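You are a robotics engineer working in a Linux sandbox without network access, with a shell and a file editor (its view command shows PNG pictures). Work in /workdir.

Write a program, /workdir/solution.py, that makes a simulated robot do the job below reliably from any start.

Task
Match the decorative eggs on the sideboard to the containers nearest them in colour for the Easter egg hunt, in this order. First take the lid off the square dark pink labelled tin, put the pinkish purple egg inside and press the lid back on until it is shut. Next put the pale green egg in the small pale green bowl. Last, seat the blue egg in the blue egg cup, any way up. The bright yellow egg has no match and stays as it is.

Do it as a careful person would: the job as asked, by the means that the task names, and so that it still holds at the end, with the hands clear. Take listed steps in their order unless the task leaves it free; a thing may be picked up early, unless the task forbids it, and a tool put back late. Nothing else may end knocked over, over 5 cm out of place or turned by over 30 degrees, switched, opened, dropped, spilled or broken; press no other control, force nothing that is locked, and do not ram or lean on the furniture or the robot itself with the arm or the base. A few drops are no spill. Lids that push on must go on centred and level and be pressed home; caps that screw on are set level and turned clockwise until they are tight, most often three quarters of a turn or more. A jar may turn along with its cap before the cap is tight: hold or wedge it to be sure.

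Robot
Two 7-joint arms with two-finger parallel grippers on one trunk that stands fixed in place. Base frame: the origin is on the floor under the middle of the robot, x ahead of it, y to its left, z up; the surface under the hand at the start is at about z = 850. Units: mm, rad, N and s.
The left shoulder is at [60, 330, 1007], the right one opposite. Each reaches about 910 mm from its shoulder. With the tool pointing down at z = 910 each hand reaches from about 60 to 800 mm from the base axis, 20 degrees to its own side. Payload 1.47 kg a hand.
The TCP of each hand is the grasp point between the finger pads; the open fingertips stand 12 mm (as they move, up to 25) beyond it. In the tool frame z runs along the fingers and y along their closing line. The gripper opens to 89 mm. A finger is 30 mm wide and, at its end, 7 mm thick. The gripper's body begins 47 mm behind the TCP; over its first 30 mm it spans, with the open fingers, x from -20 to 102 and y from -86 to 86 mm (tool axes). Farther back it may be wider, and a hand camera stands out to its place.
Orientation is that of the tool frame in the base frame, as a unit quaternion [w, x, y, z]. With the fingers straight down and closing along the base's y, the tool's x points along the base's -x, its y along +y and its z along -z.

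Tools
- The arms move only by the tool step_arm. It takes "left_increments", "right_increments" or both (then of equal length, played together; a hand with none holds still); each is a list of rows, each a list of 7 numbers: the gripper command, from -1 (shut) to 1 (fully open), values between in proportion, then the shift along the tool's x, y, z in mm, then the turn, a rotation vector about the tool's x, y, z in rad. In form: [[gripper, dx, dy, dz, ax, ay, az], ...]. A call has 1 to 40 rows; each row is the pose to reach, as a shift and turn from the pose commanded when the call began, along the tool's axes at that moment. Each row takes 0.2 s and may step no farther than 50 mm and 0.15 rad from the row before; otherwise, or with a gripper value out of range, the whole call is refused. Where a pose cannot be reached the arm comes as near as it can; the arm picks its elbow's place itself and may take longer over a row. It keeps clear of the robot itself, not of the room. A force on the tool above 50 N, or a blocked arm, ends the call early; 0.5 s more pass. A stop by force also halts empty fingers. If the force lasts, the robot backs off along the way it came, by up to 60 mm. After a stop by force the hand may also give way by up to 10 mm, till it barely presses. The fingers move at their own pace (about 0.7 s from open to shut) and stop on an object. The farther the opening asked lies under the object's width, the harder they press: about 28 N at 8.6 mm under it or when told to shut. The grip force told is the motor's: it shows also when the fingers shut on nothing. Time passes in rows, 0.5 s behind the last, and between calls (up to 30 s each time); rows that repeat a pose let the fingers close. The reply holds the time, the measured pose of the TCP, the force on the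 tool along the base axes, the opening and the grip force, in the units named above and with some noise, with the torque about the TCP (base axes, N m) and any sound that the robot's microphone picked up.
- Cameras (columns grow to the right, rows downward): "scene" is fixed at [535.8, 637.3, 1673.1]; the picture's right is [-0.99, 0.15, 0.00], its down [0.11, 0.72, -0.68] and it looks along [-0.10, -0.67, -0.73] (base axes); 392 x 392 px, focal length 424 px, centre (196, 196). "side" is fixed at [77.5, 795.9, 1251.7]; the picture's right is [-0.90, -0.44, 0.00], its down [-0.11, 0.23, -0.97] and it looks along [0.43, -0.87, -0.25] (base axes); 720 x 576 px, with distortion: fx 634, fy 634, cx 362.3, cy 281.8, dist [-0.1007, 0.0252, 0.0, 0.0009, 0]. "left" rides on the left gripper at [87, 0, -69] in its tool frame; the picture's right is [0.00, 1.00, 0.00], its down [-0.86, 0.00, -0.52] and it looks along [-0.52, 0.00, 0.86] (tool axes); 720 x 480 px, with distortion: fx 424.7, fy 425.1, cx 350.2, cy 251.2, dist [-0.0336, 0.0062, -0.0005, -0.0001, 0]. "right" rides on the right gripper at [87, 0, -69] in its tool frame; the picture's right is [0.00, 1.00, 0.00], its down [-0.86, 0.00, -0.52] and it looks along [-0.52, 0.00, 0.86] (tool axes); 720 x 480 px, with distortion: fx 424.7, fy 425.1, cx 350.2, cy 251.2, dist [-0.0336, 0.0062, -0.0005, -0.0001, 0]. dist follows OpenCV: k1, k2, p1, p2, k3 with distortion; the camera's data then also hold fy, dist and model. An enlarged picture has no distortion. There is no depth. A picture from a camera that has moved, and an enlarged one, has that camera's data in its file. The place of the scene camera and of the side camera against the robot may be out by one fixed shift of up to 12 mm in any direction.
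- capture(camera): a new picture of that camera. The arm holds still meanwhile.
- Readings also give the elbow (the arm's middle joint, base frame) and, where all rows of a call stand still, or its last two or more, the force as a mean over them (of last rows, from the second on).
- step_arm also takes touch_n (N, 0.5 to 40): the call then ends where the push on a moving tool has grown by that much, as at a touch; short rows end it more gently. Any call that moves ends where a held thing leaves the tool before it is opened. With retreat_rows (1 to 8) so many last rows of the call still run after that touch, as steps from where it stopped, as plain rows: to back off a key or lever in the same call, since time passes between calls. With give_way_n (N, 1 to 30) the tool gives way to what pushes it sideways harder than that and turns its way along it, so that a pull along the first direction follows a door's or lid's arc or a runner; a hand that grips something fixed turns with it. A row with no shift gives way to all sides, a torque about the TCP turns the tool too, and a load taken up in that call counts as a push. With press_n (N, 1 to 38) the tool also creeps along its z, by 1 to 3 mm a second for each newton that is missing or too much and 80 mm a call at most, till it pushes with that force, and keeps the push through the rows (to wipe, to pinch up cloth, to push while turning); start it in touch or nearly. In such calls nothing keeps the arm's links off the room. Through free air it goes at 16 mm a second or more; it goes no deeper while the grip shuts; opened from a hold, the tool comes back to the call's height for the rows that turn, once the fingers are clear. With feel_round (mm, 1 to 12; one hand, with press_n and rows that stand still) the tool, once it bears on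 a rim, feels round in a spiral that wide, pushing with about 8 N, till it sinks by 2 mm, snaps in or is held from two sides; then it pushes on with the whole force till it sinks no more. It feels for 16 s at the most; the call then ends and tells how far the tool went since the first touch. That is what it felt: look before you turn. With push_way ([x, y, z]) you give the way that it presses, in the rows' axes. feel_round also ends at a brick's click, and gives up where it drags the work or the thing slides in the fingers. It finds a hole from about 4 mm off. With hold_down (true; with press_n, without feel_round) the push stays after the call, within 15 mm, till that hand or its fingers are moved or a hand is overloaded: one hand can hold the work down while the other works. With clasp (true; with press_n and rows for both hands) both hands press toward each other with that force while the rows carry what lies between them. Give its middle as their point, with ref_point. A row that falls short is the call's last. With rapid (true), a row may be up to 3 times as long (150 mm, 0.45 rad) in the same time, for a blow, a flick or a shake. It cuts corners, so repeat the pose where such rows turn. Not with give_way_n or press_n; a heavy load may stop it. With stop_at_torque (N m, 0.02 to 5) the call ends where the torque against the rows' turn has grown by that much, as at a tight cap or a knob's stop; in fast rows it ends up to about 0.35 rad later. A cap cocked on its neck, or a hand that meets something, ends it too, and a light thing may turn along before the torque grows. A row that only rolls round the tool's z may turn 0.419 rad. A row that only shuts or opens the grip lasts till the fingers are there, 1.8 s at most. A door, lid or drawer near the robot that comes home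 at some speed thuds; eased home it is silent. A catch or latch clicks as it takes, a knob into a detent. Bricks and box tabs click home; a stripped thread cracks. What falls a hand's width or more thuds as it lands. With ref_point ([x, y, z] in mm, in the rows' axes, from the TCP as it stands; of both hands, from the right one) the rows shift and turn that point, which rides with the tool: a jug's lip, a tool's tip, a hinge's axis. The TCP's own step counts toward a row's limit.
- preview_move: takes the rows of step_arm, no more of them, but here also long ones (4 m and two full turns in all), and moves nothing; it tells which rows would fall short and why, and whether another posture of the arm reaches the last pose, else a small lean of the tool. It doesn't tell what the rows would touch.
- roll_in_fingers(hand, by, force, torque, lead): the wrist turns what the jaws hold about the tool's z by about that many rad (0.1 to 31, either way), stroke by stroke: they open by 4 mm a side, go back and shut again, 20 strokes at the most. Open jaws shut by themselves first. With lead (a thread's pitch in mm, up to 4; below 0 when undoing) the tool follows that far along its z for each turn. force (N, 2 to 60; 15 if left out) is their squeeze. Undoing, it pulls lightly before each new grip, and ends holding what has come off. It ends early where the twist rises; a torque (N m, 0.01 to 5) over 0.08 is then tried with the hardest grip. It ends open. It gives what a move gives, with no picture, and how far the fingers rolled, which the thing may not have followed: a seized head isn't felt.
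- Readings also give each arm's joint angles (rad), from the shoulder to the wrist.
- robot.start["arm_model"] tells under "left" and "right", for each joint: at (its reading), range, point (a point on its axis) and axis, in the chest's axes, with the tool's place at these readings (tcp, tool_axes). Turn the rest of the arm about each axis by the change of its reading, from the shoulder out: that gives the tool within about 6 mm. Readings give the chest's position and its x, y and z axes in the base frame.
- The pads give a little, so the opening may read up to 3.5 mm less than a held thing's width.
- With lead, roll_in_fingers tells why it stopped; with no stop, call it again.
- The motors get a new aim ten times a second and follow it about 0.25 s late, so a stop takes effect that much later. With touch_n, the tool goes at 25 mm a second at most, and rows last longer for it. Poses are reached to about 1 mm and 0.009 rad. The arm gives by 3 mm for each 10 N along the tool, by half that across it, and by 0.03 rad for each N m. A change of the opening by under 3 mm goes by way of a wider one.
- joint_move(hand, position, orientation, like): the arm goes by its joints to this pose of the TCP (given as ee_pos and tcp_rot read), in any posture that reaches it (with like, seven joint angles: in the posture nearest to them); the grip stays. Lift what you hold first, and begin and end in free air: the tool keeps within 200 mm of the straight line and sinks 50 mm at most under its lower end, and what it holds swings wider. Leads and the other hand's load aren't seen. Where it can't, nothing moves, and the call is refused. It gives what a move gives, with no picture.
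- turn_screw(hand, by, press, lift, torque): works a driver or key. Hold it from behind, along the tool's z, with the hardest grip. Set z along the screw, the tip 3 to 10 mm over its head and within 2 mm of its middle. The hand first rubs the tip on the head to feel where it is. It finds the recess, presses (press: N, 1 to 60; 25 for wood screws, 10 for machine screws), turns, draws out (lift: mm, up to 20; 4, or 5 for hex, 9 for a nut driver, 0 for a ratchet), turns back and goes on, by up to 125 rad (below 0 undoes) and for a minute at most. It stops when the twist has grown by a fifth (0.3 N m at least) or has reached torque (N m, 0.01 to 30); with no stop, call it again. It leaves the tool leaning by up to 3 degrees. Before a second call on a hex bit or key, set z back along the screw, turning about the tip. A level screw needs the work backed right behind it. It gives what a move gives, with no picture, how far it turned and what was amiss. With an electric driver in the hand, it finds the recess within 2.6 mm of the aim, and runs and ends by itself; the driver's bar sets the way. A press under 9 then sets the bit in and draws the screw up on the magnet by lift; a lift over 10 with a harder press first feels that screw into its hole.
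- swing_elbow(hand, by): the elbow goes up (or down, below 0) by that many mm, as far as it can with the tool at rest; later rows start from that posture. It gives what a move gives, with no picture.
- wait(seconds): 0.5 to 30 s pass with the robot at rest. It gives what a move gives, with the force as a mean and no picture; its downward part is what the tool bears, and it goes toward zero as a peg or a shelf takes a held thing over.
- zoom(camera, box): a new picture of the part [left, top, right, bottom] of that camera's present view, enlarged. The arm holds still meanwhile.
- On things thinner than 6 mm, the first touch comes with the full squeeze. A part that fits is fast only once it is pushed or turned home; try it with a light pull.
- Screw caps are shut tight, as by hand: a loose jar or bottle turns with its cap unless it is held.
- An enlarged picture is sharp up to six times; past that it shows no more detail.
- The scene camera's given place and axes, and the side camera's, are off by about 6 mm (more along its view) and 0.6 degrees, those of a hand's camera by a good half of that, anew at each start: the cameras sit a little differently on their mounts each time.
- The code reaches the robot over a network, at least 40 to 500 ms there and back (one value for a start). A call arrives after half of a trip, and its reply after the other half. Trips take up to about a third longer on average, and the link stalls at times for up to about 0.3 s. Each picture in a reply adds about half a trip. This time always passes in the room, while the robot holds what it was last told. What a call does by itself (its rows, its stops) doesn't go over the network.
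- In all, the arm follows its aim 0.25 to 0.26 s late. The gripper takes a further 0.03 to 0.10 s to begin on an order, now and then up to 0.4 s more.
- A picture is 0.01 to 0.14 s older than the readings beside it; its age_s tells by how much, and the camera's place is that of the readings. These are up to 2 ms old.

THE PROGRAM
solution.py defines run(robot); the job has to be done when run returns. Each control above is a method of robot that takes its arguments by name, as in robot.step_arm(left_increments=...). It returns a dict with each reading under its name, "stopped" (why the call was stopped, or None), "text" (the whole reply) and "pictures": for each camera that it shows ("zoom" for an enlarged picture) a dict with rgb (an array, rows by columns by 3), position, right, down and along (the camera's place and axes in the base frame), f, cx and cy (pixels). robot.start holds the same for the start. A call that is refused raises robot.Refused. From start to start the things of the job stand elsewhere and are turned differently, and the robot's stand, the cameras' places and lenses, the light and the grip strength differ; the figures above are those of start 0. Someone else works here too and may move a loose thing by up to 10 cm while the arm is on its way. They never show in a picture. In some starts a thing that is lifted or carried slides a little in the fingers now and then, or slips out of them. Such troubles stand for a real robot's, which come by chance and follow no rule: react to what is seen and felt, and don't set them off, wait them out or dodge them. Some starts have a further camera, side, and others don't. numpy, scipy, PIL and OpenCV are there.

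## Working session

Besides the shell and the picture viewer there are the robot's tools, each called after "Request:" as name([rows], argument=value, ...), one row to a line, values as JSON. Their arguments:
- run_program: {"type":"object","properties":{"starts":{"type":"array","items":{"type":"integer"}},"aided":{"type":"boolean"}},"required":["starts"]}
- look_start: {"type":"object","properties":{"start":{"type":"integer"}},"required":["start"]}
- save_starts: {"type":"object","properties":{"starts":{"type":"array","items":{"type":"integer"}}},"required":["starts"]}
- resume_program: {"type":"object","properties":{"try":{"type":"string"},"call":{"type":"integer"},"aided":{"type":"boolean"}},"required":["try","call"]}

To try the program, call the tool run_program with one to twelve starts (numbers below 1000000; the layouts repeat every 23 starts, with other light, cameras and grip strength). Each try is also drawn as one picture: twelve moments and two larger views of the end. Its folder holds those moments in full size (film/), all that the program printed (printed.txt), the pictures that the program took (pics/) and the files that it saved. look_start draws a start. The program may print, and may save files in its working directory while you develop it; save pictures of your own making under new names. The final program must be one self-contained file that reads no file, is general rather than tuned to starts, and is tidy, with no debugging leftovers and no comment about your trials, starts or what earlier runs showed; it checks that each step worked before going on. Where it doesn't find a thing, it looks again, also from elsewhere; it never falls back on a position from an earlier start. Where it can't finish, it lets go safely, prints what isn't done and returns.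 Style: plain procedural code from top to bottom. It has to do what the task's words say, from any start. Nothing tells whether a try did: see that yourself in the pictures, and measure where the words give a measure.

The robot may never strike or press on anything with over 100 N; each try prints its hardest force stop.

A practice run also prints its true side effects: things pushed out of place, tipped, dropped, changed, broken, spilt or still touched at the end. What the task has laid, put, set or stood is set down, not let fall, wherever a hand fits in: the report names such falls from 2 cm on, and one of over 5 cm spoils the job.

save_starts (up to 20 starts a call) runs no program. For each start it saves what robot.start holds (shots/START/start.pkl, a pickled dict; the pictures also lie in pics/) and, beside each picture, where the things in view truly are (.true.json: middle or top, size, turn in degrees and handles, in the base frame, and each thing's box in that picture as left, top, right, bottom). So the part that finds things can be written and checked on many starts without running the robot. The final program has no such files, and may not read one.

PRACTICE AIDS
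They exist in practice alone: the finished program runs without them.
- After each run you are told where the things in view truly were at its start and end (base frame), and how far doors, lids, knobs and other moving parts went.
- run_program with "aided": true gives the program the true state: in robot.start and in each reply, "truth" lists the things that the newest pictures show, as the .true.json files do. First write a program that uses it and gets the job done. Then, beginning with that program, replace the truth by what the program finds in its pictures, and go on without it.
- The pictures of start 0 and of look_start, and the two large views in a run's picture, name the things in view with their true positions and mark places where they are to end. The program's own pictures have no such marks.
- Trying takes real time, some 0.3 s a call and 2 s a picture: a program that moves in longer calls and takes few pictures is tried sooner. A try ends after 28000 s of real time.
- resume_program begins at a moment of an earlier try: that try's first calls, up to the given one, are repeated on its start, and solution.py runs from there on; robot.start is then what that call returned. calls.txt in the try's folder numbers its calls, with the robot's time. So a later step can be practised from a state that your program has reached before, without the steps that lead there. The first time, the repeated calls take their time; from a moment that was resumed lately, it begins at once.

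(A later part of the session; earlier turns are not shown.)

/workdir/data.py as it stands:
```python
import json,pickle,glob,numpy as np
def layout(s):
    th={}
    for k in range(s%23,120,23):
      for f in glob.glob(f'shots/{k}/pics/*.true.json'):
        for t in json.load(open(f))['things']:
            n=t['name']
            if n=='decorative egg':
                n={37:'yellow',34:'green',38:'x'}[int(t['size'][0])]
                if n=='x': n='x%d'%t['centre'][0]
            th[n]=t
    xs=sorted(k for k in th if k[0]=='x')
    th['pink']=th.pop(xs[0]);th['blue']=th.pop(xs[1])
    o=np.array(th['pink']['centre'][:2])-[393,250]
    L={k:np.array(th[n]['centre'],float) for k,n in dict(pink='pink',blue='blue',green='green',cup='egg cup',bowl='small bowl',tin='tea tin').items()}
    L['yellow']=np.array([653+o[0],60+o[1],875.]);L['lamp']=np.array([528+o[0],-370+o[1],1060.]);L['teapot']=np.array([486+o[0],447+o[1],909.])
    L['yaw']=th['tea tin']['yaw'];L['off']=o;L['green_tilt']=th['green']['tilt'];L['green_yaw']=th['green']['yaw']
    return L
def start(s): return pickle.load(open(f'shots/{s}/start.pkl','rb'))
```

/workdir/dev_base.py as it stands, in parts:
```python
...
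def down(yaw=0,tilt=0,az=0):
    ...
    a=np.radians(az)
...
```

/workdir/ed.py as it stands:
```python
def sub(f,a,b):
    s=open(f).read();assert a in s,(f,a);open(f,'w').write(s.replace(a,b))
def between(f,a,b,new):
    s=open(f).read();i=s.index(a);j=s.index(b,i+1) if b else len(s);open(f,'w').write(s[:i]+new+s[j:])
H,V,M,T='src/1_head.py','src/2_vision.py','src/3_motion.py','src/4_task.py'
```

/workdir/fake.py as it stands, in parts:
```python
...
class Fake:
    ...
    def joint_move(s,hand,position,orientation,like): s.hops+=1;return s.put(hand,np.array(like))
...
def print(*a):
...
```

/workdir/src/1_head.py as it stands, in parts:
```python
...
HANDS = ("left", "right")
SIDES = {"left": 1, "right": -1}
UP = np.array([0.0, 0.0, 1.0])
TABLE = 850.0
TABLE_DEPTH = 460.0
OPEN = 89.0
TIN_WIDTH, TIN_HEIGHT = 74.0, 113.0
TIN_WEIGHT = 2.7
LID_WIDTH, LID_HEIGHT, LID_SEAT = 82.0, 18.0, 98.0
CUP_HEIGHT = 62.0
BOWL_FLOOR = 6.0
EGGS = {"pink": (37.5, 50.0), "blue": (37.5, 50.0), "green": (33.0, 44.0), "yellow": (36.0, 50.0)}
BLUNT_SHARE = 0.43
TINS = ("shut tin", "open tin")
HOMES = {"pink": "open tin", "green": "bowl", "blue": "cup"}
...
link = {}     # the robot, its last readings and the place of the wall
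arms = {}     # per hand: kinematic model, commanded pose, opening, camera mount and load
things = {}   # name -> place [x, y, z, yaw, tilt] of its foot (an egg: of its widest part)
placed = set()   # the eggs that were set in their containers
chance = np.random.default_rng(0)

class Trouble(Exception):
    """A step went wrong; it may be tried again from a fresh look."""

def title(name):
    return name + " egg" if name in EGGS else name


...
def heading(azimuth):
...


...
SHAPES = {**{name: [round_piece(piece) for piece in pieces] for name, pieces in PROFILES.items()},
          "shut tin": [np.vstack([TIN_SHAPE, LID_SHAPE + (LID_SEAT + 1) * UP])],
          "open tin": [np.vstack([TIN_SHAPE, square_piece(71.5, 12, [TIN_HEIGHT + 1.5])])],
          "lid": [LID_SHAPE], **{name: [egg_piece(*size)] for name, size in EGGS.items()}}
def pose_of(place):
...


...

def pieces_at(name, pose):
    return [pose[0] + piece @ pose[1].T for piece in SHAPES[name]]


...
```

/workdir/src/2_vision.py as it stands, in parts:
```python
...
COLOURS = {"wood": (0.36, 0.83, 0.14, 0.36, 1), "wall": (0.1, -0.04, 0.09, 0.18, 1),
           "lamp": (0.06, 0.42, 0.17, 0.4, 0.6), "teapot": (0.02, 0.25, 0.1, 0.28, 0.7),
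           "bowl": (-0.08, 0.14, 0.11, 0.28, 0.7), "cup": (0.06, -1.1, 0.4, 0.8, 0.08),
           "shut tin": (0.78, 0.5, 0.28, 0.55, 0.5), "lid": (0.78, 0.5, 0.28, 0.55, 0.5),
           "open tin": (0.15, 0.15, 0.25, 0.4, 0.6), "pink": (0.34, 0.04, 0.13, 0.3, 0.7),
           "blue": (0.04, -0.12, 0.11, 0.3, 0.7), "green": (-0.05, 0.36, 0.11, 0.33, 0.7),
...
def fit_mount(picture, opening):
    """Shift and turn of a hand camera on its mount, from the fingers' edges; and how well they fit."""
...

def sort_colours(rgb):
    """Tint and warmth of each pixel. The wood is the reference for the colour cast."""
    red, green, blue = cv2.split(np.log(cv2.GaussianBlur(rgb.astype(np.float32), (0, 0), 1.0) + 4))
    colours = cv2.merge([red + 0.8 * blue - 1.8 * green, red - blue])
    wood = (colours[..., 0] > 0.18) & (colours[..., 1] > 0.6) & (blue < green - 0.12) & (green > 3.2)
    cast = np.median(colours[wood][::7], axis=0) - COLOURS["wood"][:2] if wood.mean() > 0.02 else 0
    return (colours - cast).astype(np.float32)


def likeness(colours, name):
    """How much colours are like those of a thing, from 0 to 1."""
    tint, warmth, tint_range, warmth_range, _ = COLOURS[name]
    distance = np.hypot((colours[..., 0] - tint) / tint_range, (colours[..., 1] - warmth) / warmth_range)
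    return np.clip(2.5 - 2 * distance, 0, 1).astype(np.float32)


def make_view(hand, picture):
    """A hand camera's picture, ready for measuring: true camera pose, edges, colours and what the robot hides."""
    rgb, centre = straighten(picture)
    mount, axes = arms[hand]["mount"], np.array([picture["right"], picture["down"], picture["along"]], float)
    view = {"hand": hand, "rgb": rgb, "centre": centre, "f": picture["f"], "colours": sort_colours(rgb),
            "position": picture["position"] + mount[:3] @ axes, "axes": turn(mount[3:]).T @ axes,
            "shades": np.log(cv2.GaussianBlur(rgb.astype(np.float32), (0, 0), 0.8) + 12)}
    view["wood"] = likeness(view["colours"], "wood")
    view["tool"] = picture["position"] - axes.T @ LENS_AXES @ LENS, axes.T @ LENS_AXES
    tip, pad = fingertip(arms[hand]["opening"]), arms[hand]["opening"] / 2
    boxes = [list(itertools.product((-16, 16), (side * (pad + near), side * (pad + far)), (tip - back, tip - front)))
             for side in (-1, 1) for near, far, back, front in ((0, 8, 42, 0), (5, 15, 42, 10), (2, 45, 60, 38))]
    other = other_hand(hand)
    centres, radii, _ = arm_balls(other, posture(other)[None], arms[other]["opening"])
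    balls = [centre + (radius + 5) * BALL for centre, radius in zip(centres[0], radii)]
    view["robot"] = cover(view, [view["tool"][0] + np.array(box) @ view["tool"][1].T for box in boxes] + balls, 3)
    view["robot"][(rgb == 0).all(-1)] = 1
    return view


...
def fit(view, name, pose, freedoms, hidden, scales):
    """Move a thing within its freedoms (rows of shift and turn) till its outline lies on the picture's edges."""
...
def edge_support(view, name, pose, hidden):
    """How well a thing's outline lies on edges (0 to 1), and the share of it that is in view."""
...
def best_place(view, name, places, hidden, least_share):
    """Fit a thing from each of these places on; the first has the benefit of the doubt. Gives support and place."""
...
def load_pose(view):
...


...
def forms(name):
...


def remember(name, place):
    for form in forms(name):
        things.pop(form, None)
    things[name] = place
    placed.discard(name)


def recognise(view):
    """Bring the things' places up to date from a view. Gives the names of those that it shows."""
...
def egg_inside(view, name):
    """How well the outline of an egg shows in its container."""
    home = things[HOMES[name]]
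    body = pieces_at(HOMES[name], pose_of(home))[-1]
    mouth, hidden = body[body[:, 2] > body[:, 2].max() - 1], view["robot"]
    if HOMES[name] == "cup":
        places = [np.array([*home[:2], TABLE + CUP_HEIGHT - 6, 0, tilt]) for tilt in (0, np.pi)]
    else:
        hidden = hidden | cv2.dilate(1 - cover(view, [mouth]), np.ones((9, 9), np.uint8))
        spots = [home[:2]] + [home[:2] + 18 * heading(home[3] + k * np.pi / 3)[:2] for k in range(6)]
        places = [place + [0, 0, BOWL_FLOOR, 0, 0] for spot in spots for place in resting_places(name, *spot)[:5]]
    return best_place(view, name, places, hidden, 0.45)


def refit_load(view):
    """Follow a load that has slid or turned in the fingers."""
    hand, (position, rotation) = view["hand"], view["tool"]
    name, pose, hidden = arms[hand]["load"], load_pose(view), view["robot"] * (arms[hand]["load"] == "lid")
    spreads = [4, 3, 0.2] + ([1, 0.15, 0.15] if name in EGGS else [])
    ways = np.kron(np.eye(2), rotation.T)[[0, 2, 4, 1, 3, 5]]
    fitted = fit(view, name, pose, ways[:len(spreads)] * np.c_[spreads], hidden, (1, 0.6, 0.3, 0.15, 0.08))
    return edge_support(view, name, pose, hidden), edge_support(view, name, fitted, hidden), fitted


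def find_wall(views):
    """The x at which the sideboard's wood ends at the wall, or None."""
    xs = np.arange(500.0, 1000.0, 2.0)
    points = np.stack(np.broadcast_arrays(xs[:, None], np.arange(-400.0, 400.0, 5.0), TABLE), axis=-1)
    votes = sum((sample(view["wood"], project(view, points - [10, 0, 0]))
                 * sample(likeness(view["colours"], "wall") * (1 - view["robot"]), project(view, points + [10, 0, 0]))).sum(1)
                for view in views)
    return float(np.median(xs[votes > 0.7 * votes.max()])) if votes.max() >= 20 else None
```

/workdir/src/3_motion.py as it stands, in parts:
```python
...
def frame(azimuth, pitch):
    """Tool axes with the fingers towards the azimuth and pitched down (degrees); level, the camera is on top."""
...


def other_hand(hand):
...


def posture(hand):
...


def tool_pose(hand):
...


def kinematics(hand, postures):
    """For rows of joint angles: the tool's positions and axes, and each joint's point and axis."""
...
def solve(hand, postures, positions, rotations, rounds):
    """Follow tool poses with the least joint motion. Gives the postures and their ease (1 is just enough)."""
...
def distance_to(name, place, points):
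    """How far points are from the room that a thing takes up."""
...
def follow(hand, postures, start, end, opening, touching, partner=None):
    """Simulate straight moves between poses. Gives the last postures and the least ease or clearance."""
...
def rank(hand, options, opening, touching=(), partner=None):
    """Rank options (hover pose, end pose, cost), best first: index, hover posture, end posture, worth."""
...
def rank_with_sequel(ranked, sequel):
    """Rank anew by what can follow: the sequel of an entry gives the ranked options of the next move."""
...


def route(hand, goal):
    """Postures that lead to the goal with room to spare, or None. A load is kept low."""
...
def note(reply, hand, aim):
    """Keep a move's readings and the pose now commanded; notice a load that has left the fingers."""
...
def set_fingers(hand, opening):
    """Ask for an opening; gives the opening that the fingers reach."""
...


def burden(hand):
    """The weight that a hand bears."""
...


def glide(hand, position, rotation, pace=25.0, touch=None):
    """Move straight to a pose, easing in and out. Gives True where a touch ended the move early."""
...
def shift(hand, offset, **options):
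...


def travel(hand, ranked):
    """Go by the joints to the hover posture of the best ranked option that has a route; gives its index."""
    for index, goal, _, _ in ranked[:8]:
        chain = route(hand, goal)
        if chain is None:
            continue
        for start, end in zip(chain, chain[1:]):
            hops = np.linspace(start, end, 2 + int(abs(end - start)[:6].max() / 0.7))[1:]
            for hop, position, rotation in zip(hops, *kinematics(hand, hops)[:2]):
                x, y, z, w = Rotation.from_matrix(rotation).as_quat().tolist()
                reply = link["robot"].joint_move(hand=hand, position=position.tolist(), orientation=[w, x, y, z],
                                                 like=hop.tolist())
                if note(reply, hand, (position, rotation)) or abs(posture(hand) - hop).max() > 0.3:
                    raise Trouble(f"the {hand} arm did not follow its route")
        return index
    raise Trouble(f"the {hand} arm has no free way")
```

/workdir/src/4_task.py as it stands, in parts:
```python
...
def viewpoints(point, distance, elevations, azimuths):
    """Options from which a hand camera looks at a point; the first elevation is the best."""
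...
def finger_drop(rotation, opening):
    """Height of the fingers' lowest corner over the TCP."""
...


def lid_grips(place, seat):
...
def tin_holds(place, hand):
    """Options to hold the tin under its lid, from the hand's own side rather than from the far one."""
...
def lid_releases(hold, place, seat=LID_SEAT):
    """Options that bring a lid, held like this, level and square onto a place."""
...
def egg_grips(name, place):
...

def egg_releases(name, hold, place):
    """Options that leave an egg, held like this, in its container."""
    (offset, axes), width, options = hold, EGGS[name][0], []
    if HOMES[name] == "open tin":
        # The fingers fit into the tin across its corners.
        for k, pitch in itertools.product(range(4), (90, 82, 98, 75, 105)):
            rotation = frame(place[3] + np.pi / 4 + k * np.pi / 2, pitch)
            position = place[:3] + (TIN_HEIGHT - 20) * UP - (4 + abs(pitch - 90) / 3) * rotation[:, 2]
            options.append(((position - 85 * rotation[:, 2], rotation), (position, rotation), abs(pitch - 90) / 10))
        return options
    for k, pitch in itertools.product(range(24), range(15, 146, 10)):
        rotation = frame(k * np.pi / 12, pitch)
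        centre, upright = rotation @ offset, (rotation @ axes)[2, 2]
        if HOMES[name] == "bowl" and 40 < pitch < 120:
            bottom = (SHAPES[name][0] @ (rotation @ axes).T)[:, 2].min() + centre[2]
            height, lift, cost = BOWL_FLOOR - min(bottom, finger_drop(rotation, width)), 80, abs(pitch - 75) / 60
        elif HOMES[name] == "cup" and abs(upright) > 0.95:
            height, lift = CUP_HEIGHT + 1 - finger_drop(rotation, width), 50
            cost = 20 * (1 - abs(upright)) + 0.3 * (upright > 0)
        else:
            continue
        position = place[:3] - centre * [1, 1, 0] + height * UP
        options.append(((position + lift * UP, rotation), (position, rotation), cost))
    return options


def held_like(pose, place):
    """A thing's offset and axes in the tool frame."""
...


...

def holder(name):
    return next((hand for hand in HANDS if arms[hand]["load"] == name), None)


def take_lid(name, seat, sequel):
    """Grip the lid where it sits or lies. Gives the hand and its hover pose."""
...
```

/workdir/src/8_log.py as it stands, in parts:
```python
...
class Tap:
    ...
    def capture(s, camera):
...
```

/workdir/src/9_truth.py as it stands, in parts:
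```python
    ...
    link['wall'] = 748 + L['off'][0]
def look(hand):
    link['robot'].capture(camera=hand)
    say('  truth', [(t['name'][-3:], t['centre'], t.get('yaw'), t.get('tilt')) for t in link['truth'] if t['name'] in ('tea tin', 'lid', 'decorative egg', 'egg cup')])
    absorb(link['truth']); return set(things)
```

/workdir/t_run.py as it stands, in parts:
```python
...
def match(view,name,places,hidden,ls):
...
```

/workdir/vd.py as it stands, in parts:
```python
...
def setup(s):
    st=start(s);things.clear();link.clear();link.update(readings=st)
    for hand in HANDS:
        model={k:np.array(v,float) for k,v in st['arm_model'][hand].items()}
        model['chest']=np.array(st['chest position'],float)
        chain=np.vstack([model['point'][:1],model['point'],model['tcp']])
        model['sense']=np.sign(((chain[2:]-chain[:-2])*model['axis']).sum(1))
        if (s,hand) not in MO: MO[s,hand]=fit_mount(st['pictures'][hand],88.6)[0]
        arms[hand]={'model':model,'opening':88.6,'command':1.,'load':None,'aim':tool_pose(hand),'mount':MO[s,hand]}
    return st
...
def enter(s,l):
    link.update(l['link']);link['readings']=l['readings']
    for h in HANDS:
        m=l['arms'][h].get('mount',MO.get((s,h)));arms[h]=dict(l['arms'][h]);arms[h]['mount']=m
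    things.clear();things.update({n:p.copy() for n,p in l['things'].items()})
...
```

```bash
cd /workdir && python3 - <<'E'
from ed import *
# ---- vision
between(V,'def sort_colours','def likeness','''def sort_colours(rgb):
    """Tint and warmth of each pixel, which don't depend on how bright the light is."""
    red, green, blue = cv2.split(np.log(cv2.GaussianBlur(rgb.astype(np.float32), (0, 0), 1.0) + 4))
    return cv2.merge([red + 0.8 * blue - 1.8 * green, red - blue])


def colour_cast(rgb):
    """A camera's colour cast, from the wood of the sideboard."""
    colours = sort_colours(rgb)
    wood = colours[(colours[..., 0] > 0.18) & (colours[..., 0] < 0.58) & (colours[..., 1] > 0.55)]
    return (np.median(wood, axis=0) - COLOURS["wood"][:2]).astype(np.float32) if len(wood) > 5000 else 0


''')
sub(V,'''"f": picture["f"], "colours": sort_colours(rgb),
''','''"f": picture["f"],
            "colours": sort_colours(rgb) - arms[hand]["cast"],
''')
sub(V,'"pink": (0.34, 0.04, 0.13, 0.3, 0.7)','"pink": (0.38, 0.05, 0.17, 0.3, 0.7)')
sub(V,'''    """How well the outline of an egg shows in its container."""''','''    """Whether a view shows an egg in its container."""''')
sub(V,'return best_place(view, name, places, hidden, 0.45)','return match(view, name, places, hidden, 0.45)[0] > 0.42')
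between(V,'def refit_load','def find_wall','''def refit_load(view):
    """Follow a load that has slid or turned in the fingers."""
    hand, name = view["hand"], arms[view["hand"]]["load"]
    pose, hidden = load_pose(view), view["robot"] * (name == "lid")
    ways = np.kron(np.eye(2), view["tool"][1].T)[[0, 2, 4, 1, 3, 5]] * np.c_[[4, 3, 0.2, 1, 0.15, 0.15]]
    fits = [pose] + [fit(view, name, pose, freedoms, hidden, (1.5, 0.8, 0.4, 0.2, 0.08))
                     for freedoms in (ways[:1], ways[:6 if name in EGGS else 3])]
    supports = [edge_support(view, name, each, hidden)[0] - doubt for each, doubt in zip(fits, (0.03, 0, 0.06))]
    arms[hand]["hold"] = held_like(view["tool"], fits[np.argmax(supports)])


''')
open(V,'a').write('''

def look(hand):
    """Take a picture with a hand's camera and learn from it where things are. Gives the view."""
    view = make_view(hand, link["robot"].capture(camera=hand)["pictures"][hand])
    if arms[hand]["load"]:
        refit_load(view)
    view["seen"] = recognise(view)
    return view
''')
sub(V,'''    placed.discard(name)
''','''    done.discard(name)
''')
sub(H,'''placed = set()   # the eggs that were set in their containers
''','''done = set()  # the eggs that are in their containers, and the lid once it is pressed home
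''')
sub(H,'def pieces_at','''def held_like(tool, pose):
    """A thing's offset and axes in the tool frame."""
    return tool[1].T @ (pose[0] - tool[0]), tool[1].T @ pose[1]


def pose_gap(pose, other):
    """How unlike two poses are, in mm; a turn counts by the way it makes at 60 mm."""
    return np.linalg.norm(pose[0] - other[0]) + 60 * Rotation.from_matrix(pose[1].T @ other[1]).magnitude()


def pieces_at''')
sub(H,'def title(name):','''def holder(name):
    return next((hand for hand in HANDS if arms[hand]["load"] == name), None)


def title(name):''')
sub(H,'''def title(name):
    return name + " egg" if name in EGGS else name''','''def title(name):
    return name + " egg" if name in EGGS else name.split()[-1]''')
# ---- motion
between(M,'def travel',None,'''def withdraw(hand):
    """Take a hand back along the way by which it went in."""
    while arms[hand]["way out"]:
        glide(hand, *arms[hand]["way out"].pop())


def hop(hand, start, end):
    """Go a short way by the joints; what they refuse is done in halves, and at last in a straight line."""
    position, rotation = (part[0] for part in kinematics(hand, end[None])[:2])
    x, y, z, w = Rotation.from_matrix(rotation).as_quat().tolist()
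    try:
        reply = link["robot"].joint_move(hand=hand, position=position.tolist(), orientation=[w, x, y, z], like=end.tolist())
    except link["robot"].Refused:
        if abs(end - start).max() > 0.3:
            hop(hand, start, (start + end) / 2)
            hop(hand, (start + end) / 2, end)
        else:
            glide(hand, position, rotation)
        return
    if note(reply, hand, (position, rotation)) or abs(posture(hand) - end).max() > 0.3:
        raise Trouble(f"the {hand} arm did not follow its route")


def travel(hand, ranked):
    """Go to the hover posture of the best ranked option that has a route; gives the option's index."""
    for index, goal, _, _ in ranked[:8]:
        chain = route(hand, goal)
        if chain is not None:
            for start, end in zip(chain, chain[1:]):
                stops = np.linspace(start, end, 2 + int(abs(end - start)[:6].max() / 0.7))
                for leg in zip(stops, stops[1:]):
                    hop(hand, *leg)
            return index
    raise NoWay(f"the {hand} arm has no free way")
''')
sub(H,'def holder(name)','''class NoWay(Trouble):
    """There is no room for a move."""


def holder(name)''')
# ---- task
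between(T,'def egg_releases',None,'''def egg_releases(name, hold, home, place):
    """Options that leave an egg, held like this, in a container or on the sideboard."""
    (offset, axes), width, options = hold, EGGS[name][0], []
    if home == "open tin":
        # The fingers fit into the tin across its corners.
        for k, pitch in itertools.product(range(4), (90, 82, 98, 75, 105)):
            rotation = frame(place[3] + np.pi / 4 + k * np.pi / 2, pitch)
            position = place[:3] + (TIN_HEIGHT - 20) * UP - (4 + abs(pitch - 90) / 3) * rotation[:, 2]
            options.append(((position - 85 * rotation[:, 2], rotation), (position, rotation), abs(pitch - 90) / 10))
        return options
    for k, pitch in itertools.product(range(24), range(15, 146, 10)):
        rotation = frame(k * np.pi / 12, pitch)
        centre, upright = rotation @ offset, (rotation @ axes)[2, 2]
        if home != "cup" and 40 < pitch < 120:
            bottom = (SHAPES[name][0] @ (rotation @ axes).T)[:, 2].min() + centre[2]
            height = BOWL_FLOOR * (home == "bowl") - min(bottom, finger_drop(rotation, width))
            lifts, cost = [80 * UP], abs(pitch - 75) / 60
        elif home == "cup" and abs(upright) > 0.95:
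            # From a hover that is drawn back, the camera sees the cup past the egg.
            height = CUP_HEIGHT + 1 - finger_drop(rotation, width)
            lifts = [max(0, 40 + draw * rotation[2, 2]) * UP - draw * rotation[:, 2] for draw in (90, 55)]
            cost = 20 * (1 - abs(upright)) + 0.3 * (upright > 0)
        else:
            continue
        position = place[:3] - centre * [1, 1, 0] + height * UP
        options += [((position + lift, rotation), (position, rotation), cost + k) for k, lift in enumerate(lifts)]
    return options


# ---------------------------------------------------------------- finding and reaching

def park(hand):
    """Take an empty hand out of the way, to where its camera overlooks the sideboard."""
    side = SIDES[hand]
    poses = [(np.array([x, side * y, TABLE + 420]), frame(np.pi + side * yaw, 90))
             for x, y, yaw in itertools.product((230, 190), (230, 300), (0, 0.3, -0.3))]
    if not arms[hand]["load"] and all(pose_gap(tool_pose(hand), pose) > 10 for pose in poses):
        options = [(pose, pose, 0.1 * k) for k, pose in enumerate(poses)]
        travel(hand, rank(hand, options, arms[hand]["opening"]))


def overview():
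    for hand in HANDS:
        park(hand)
    for hand in HANDS:
        look(hand)


def inspect(point, distance, azimuths):
    """Look down at a point with the handier empty hand. Gives the view, or None where there is no room."""
    options = viewpoints(point, distance, (80, 65), azimuths)
    ranks = {hand: rank(hand, options, arms[hand]["opening"]) for hand in HANDS if not arms[hand]["load"]}
    hand = best_hand(ranks)
    try:
        travel(hand, ranks[hand])
    except NoWay:
        return None
    return look(hand)


def best_hand(ranks):
    return max(ranks, key=lambda hand: ranks[hand][0][3] if ranks[hand] else -np.inf)


def known(name):
    return any(form in things for form in forms(name))


def search(names):
    """Look for missing things: from the parking places, then from closer by, all over the sideboard."""
    if all(map(known, names)):
        return
    near = min((tool_pose(hand)[0] for hand in HANDS), key=lambda position: position[2])
    overview()
    points = [np.array([link["wall"] - depth, y, TABLE]) for depth in (110, 330) for y in (-400, -200, 0, 200, 400)]
    for point in sorted(points, key=lambda point: np.linalg.norm(point - near)):
        if all(map(known, names)):
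            break
        inspect(point, 350, np.arange(12) * np.pi / 6)
    for hand in HANDS:
        park(hand)


def require(*names):
    search(names)
    for name in names:
        if name not in things:
            raise Trouble(f"the {name if name in TINS else title(name)} is nowhere to be seen")


def nearest_option(options, pose):
    """The option whose end is most like a pose, if it is much like it."""
    gaps = [pose_gap(end, pose) + 2 * cost for _, end, cost in options]
    best = options[np.argmin(gaps)] if options else None
    return best if best and pose_gap(best[1], pose) < 20 else None


def approach(hands, name, options_at, opening, sequel=None):
    """Hover at a thing with the handier of these hands, and see it from there.

    Gives the hand and its end pose for where the thing is now. The sequel ranks the move that is
    to follow an option.
    """
    touching, blind = (name, "table"), []
    for _ in range(6):
        require(name)
        options = [(hover, end, cost + 2 * sum(pose_gap(hover, pose) < 40 for pose in blind))
                   for hover, end, cost in options_at(things[name])]
        ranks = {hand: rank(hand, options, opening, touching) for hand in hands}
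        if sequel:
            ranks = {hand: rank_with_sequel(ranks[hand], lambda entry: sequel(hand, options[entry[0]], entry))
                     for hand in hands}
        hand = best_hand(ranks)
        if not ranks[hand]:
            raise NoWay(f"there is no room for a hand at the {title(name)}")
        if pose_gap(tool_pose(other_hand(hand)), options[ranks[hand][0][0]][0]) < 350:
            park(other_hand(hand))
        if not arms[hand]["load"] and abs(arms[hand]["opening"] - opening) > 2:
            set_fingers(hand, opening)
        hover, end, _ = options[travel(hand, ranks[hand])]
        if name not in look(hand)["seen"]:
            blind.append(hover)
            things.pop(name, None)
            continue
        fresh = nearest_option(options_at(things[name]), end)
        if fresh:
            way = [[part[None] for part in pose] for pose in (hover, fresh[1])]
            if follow(hand, posture(hand)[None], *way, opening, touching)[1] > 0.5:
                arms[hand]["way out"] = [hover]
                return hand, fresh[1]
    raise Trouble(f"the {title(name)} does not stay where it was seen")


def grasp(hand, name, least, most):
    """Shut the fingers on a thing and check its width."""
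    if not least < set_fingers(hand, least - 10) < most:
        raise Trouble(f"the fingers missed the {title(name)}")


def take_up(hand, name, place):
    """Lift what the fingers have gripped, and see how it sits in them."""
    arms[hand].update(load=name, hold=held_like(tool_pose(hand), pose_of(place)))
    withdraw(hand)
    look(hand)


def lay_down(hand):
    """Lay a hand's load on a free part of the sideboard near by."""
    name, hold, near = arms[hand]["load"], arms[hand]["hold"], tool_pose(hand)[0]
    spots = [np.array([x, y, TABLE]) for x in link["wall"] - TABLE_DEPTH + np.arange(85, 360, 30)
             for y in near[1] + np.arange(-300, 301, 30)]
    rooms = np.min([distance_to(other, place, np.array(spots) + 15 * UP) for other, place in things.items()], axis=0)
    costs = np.linalg.norm((spots - near)[:, :2], axis=1) / 100 + np.maximum(0, 120 - rooms) / 15
    options = []
    for k in [k for k in np.argsort(costs) if rooms[k] > 70][:40 if name == "lid" else 6]:
        if name == "lid":
            ways = [way for yaw in (0, np.pi / 6, np.pi / 3) for way in lid_releases(hold, np.append(spots[k], [yaw, 0]), 0)[::2]]
        else:
            ways = egg_releases(name, hold, "table", spots[k])
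        options += [(hover, end, cost + costs[k]) for hover, end, cost in ways]
    hover, end, _ = options[travel(hand, rank(hand, options, min(OPEN, arms[hand]["opening"] + 10), ("table",)))]
    arms[hand]["way out"] = [hover]
    glide(hand, end[0] + 14 * UP, end[1])
    glide(hand, end[0] - 14 * UP, end[1], pace=3, touch=2)
    set_fingers(hand, min(OPEN, arms[hand]["opening"] + 10))
    withdraw(hand)
    look(hand)


# ---------------------------------------------------------------- the job

def grip_lid(name, seat, sequel=None):
    """Grip the lid where it sits or lies. Gives the hand."""
    hand, end = approach(HANDS, name, lambda place: lid_grips(place, seat), OPEN, sequel)
    arms[hand]["way out"].append((end[0] + 28 * UP, end[1]))
    glide(hand, *arms[hand]["way out"][-1])
    if glide(hand, *end, touch=4):
        raise Trouble("a finger came down on the lid")
    grasp(hand, "lid", LID_WIDTH - 5, LID_WIDTH + 3)
    return hand


def grip_tin(hand, hover, end):
    arms[hand]["way out"] = [hover]
    if glide(hand, *end, touch=4):
        raise Trouble("a finger met the tin")
    grasp(hand, "tin", TIN_WIDTH - 4, TIN_WIDTH + 3)


def pull_lid_off():
    """One hand pulls the lid up while the other holds the tin down."""
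    def holds_beside(hand, _, entry):
        partner = np.array([entry[2], 0.6 * entry[2] + 0.4 * entry[1]])
        return rank(other_hand(hand), tin_holds(things["shut tin"], other_hand(hand)), OPEN, ("shut tin",), partner)

    hand = grip_lid("shut tin", LID_SEAT, holds_beside)
    helper, (position, rotation) = other_hand(hand), tool_pose(hand)
    holds = tin_holds(things["shut tin"], helper)
    raised = solve(hand, posture(hand)[None], position + 24 * UP, rotation, 5)[0][0]
    set_fingers(helper, OPEN)
    ranked = rank(helper, holds, OPEN, ("shut tin",), np.array([posture(hand), raised]))
    grip_tin(helper, *holds[travel(helper, ranked)][:2])
    done.discard("lid")
    remember("open tin", things["shut tin"])
    arms[hand].update(load="lid", hold=held_like(tool_pose(hand), pose_of(things["open tin"] + [0, 0, LID_SEAT, 0, 0])))
    shift(hand, 24 * UP, pace=4)
    set_fingers(helper, OPEN)
    withdraw(helper)
    park(helper)
    withdraw(hand)
    look(hand)


def open_tin():
    if "pink" in done:
        return
    search(["shut tin"])
    if "open tin" not in things and not holder("lid"):
        pull_lid_off()
    if holder("lid"):
        lay_down(holder("lid"))
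        overview()
    require("open tin")


def make_room(name):
    """Shift the tin a little, so that a hand gets at an egg beside it."""
    require("shut tin")
    tin, width, moves = things["shut tin"], EGGS[name][0], []
    for move in [TIN_SHIFT * heading(k * np.pi / 6) for k in range(12)]:
        things["shut tin"] = tin + np.append(move, [0, 0])
        middle = things["shut tin"][:3] + 15 * UP
        room = min(*(distance_to(other, things[other], middle) for other in things if other != "shut tin"),
                   link["wall"] - middle[0], middle[0] - link["wall"] + TABLE_DEPTH)
        ranks = [rank(hand, egg_grips(name, things[name]), width + 24, (name, "table")) for hand in HANDS if room > 62]
        moves += [(ranked[0][3], *move) for ranked in ranks if ranked]
    things["shut tin"] = tin
    if not moves:
        raise NoWay(f"there is no room for a hand at the {title(name)}")
    hand = grip_lid("shut tin", LID_SEAT)
    shift(hand, 5 * UP, pace=2)
    shift(hand, np.array(max(moves)[1:]), pace=5)
    shift(hand, -8 * UP, pace=1.5, touch=8)
    set_fingers(hand, OPEN)
    things["shut tin"] = tin + np.append(max(moves)[1:], [0, 0])
    position, rotation = tool_pose(hand)
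    arms[hand]["way out"] = [(position + 65 * UP, rotation)]
    withdraw(hand)
    look(hand)
    overview()


def pick_egg(name, sequel=None):
    width, length = EGGS[name]
    hand, end = approach(HANDS, name, lambda place: egg_grips(name, place), width + 24, sequel)
    glide(hand, (arms[hand]["aim"][0] + end[0]) / 2, end[1])
    if glide(hand, *end, touch=3):
        raise Trouble(f"a finger met something at the {title(name)}")
    grasp(hand, name, width - 5, length + 3)
    take_up(hand, name, things.pop(name))


def set_egg_in(name):
    """Lower a held egg into its container and let it go. Gives the view from above afterwards."""
    def releases(place):
        return egg_releases(name, arms[hand]["hold"], home, place)

    hand, home = holder(name), HOMES[name]
    end = approach((hand,), home, releases, EGGS[name][0])[1]
    rise = 25 * (UP if home == "cup" else -end[1][:, 2])
    if glide(hand, end[0] + rise, end[1], touch=3):
        raise Trouble(f"the {title(name)} met the rim of the {title(home)}")
    arms[hand]["way out"].append(arms[hand]["aim"])
    look(hand)
    option = nearest_option(releases(things[home]), end) if home in things else None
    if not option:
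        raise Trouble(f"the {title(home)} or the {title(name)} has moved")
    if home == "cup":
        end = option[1]
        glide(hand, end[0] + rise, end[1])
    if glide(hand, end[0] - 6 * UP * (home == "bowl"), end[1], pace=4, touch=2):
        if tool_pose(hand)[0][2] > end[0][2] + 10:
            raise Trouble(f"the {title(name)} met the rim of the {title(home)}")
        shift(hand, UP)
    set_fingers(hand, arms[hand]["opening"] + (5 if home == "open tin" else 10))
    withdraw(hand)
    return look(hand)


def seen_at_home(name):
    """Look into an egg's container from above, from two sides if need be."""
    for side in (0, np.pi):
        require(HOMES[name])
        view = inspect(things[HOMES[name]][:3] + 40 * UP, 260, side + np.arange(6) * np.pi / 6)
        if view and HOMES[name] in view["seen"] and name not in things and egg_inside(view, name):
            return True
    return False


def move_egg(name):
    """Pick an egg up, set it in its container and see that it is there."""
    def releases_after(hand, option, _):
        options = egg_releases(name, held_like(option[1], pose_of(things[name])), home, things[home])
        return rank(hand, options, EGGS[name][0], (home, "table"))

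    def releases_after_look(*choice):
        return releases_after(*choice) if home in things else []

    home = HOMES[name]
    if name in done:
        return
    if not holder(name):
        if name not in things and seen_at_home(name):
            done.add(name)
            return overview()
        require(home, name)
        try:
            pick_egg(name, releases_after_look)
        except NoWay:
            if not any(rank(hand, egg_grips(name, things[name]), EGGS[name][0] + 24, (name, "table")) for hand in HANDS):
                make_room(name)
            else:
                pick_egg(name)
                lay_down(holder(name))
            raise
    try:
        view = set_egg_in(name)
    except NoWay:
        lay_down(holder(name))
        raise
    if name in things or not (home in things and egg_inside(view, name) or seen_at_home(name)):
        raise Trouble(f"the {title(name)} is not to be seen in the {title(home)}")
    done.add(name)
    overview()


def lid_is_fast(hand, free):
    """Try the gripped lid with a light pull: a lid that is shut takes the tin along. Sets both down again."""
    position, rotation = tool_pose(hand)
    glide(hand, position + 4 * UP, rotation, pace=2)
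    fast = burden(hand) - free > TIN_WEIGHT / 2
    if fast:
        shift(hand, -10 * UP, pace=1.5, touch=8)
    return fast


def press_lid(hand, seated, rotation):
    """Feel for where the lid slips over the rim, and press it home."""
    free = burden(hand)
    rings = [radius * heading(angle) for radius, count in ((0, 1), (1.6, 6), (3.0, 10))
             for angle in np.arange(count) * 2 * np.pi / count]
    for offset in rings:
        glide(hand, seated + offset + 21 * UP, rotation, pace=10)
        glide(hand, seated + offset + 5 * UP, rotation, pace=3, touch=3)
        if tool_pose(hand)[0][2] < seated[2] + 8:
            break
    else:
        raise Trouble("the lid does not go over the rim")
    for force in (18, 30):
        if shift(hand, -20 * UP, pace=2, touch=force) and lid_is_fast(hand, free):
            return
    raise Trouble("the lid does not catch")


def shut_tin():
    """Pick the lid up and press it home."""
    def releases_after(hand, option, _):
        options = lid_releases(held_like(option[1], pose_of(things["lid"])), things["open tin"])
        return rank(hand, options, LID_WIDTH, ("open tin",))

    if "lid" in done:
        return
    search(["open tin"])
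    if "shut tin" in things:
        pull_lid_off()
        lay_down(holder("lid"))
    if not holder("lid"):
        require("open tin", "lid")
        hand = grip_lid("lid", 0, lambda *choice: releases_after(*choice) if "open tin" in things else [])
        take_up(hand, "lid", things.pop("lid"))
    hand = holder("lid")
    end = approach((hand,), "open tin", lambda place: lid_releases(arms[hand]["hold"], place), LID_WIDTH)[1]
    arms[hand]["way out"].append((end[0] + 30 * UP, end[1]))
    press_lid(hand, *end)
    set_fingers(hand, OPEN)
    remember("shut tin", things["open tin"])
    withdraw(hand)
    look(hand)
    overview()
    require("shut tin")
    done.add("lid")


def prepare(robot):
    """Set up the arm models, calibrate the hand cameras and find the wall and the things."""
    things.clear()
    done.clear()
    link.clear()
    link.update(robot=robot, readings=robot.start)
    for hand in HANDS:
        model = {key: np.array(value, float) for key, value in robot.start["arm_model"][hand].items()}
        model["chest"] = np.array(robot.start["chest position"], float)
        chain = np.vstack([model["point"][:1], model["point"], model["tcp"]])
        model["sense"] = np.sign(((chain[2:] - chain[:-2]) * model["axis"]).sum(1))
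        picture, opening = robot.start["pictures"][hand], robot.start[hand + "_gripper_width"]
        arms[hand] = {"model": model, "opening": opening, "command": 1.0, "load": None, "aim": tool_pose(hand),
                      "way out": [], "mount": fit_mount(picture, opening)[0], "cast": colour_cast(picture["rgb"])}
    views = [make_view(hand, robot.start["pictures"][hand]) for hand in HANDS[::-1]]
    link["wall"] = find_wall(views)
    for view in views:
        recognise(view)


def survey():
    if "surveyed" not in link:
        overview()
        search([name for name in SHAPES if name != "lid"])
        link["surveyed"] = True


def back_off():
    """After trouble, the hands let go of what they have not lifted and go back the way they came."""
    for hand in sorted(HANDS, key=lambda each: tool_pose(each)[0][2]):
        if arms[hand]["way out"] and not arms[hand]["load"]:
            set_fingers(hand, min(OPEN, link["readings"][hand + "_gripper_width"] + 12))
        withdraw(hand)
    link["robot"].wait(seconds=3)
    overview()


def run(robot):
    steps = [("find the things", survey),
             ("take the lid off the tin", open_tin),
             ("put the pink egg in the tin", lambda: move_egg("pink")),
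             ("press the lid back on", shut_tin),
             ("put the green egg in the bowl", lambda: move_egg("green")),
             ("seat the blue egg in the egg cup", lambda: move_egg("blue"))]
    prepare(robot)
    failures = [0] * len(steps)
    while max(failures) < ATTEMPTS:
        try:
            for number, (words, action) in enumerate(steps):
                if number == 0 and any(failures):
                    back_off()
                action()
            if done == {"pink", "lid", "green", "blue"}:
                print("The job is done.")
                return
        except (Trouble, robot.Refused) as trouble:
            print(f"Trying to {words}: {trouble}")
        failures[number] += 1
    print("Not done:", "; ".join(words for words, _ in steps[number:]))
''')
sub(H,'TINS = (','ATTEMPTS = 5\nTIN_SHIFT = 38.0\nTINS = (')
E
grep -n "held_like" src/4_task.py | head -3; sed -i "s/'mount':MO\[s,hand\]}/'mount':MO[s,hand],'cast':colour_cast(st['pictures'][hand]['rgb']),'way out':[]};CA[s,hand]=arms[hand]['cast']/; s/^MO=/CA={};MO=/; s/arms\[h\]\['mount'\]=m/arms[h]['mount']=m;arms[h].setdefault('cast',CA[s,h])/" vd.py; python3 t_run.py 016_start12
```

```text
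209:    arms[hand].update(load=name, hold=held_like(tool_pose(hand), pose_of(place)))
272:    arms[hand].update(load="lid", hold=held_like(tool_pose(hand), pose_of(things["open tin"] + [0, 0, LID_SEAT, 0, 0])))
370:        options = egg_releases(name, held_like(option[1], pose_of(things[name])), home, things[home])
start12 | 0 | 0.3s | bowl 0.99/1 | teap 0.91/6 | cup 0.99/2 | pink 1.00/2 | blue 1.00/2 | gree 0.96/3 | yell 0.94/3
start12 | 1 | 0.2s | bowl 1.00/4 | lamp 0.86/3 | cup 0.98/1 | shut 0.97/1 | pink 0.99/2 | blue 1.00/2 | gree 1.00/1 | yell 0.94/2
start12 | 2 | 0.2s | (cup 0.31) | shut 0.81/0
start12 | 3 | 0.2s | lid 0.83/1
start12 | 4 | 0.4s | pink 0.98/1 | (blue 0.47)
start12 | 5 | 0.2s | blue 0.56/0
start12 | 6 | 0.3s | cup 0.64/2 | open 0.92/1 | gree 0.99/1
start12 | 7 | 0.3s | cup 0.99/2 | open 0.92/1 | lid 0.72/2 | gree 0.99/1
start12 | 8 | 0.4s | lid 0.91/1
start12 | 9 | 0.3s
start12 | 10 | 0.2s | open 0.97/1
start12 | 11 | 0.3s | lamp 0.87/3 | shut 0.83/2 | gree 0.99/1
start12 | 12 | 0.3s | gree 0.96/0
start12 | 13 | 0.3s
start12 | 14 | 0.3s | bowl 0.97/1 | blue 0.82/0
start12 | 15 | 0.5s | bowl 0.94/1 | blue 0.83/0
start12 | 16 | 0.5s | bowl 0.94/3 | cup 0.82/1 | blue 0.98/1 | yell 0.83/2
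start12 | 17 | 0.4s | bowl 0.95/3 | cup 0.80/0 | yell 0.83/3
start12 | 18 | 0.3s
start12 | 19 | 0.6s | cup 0.92/1
```

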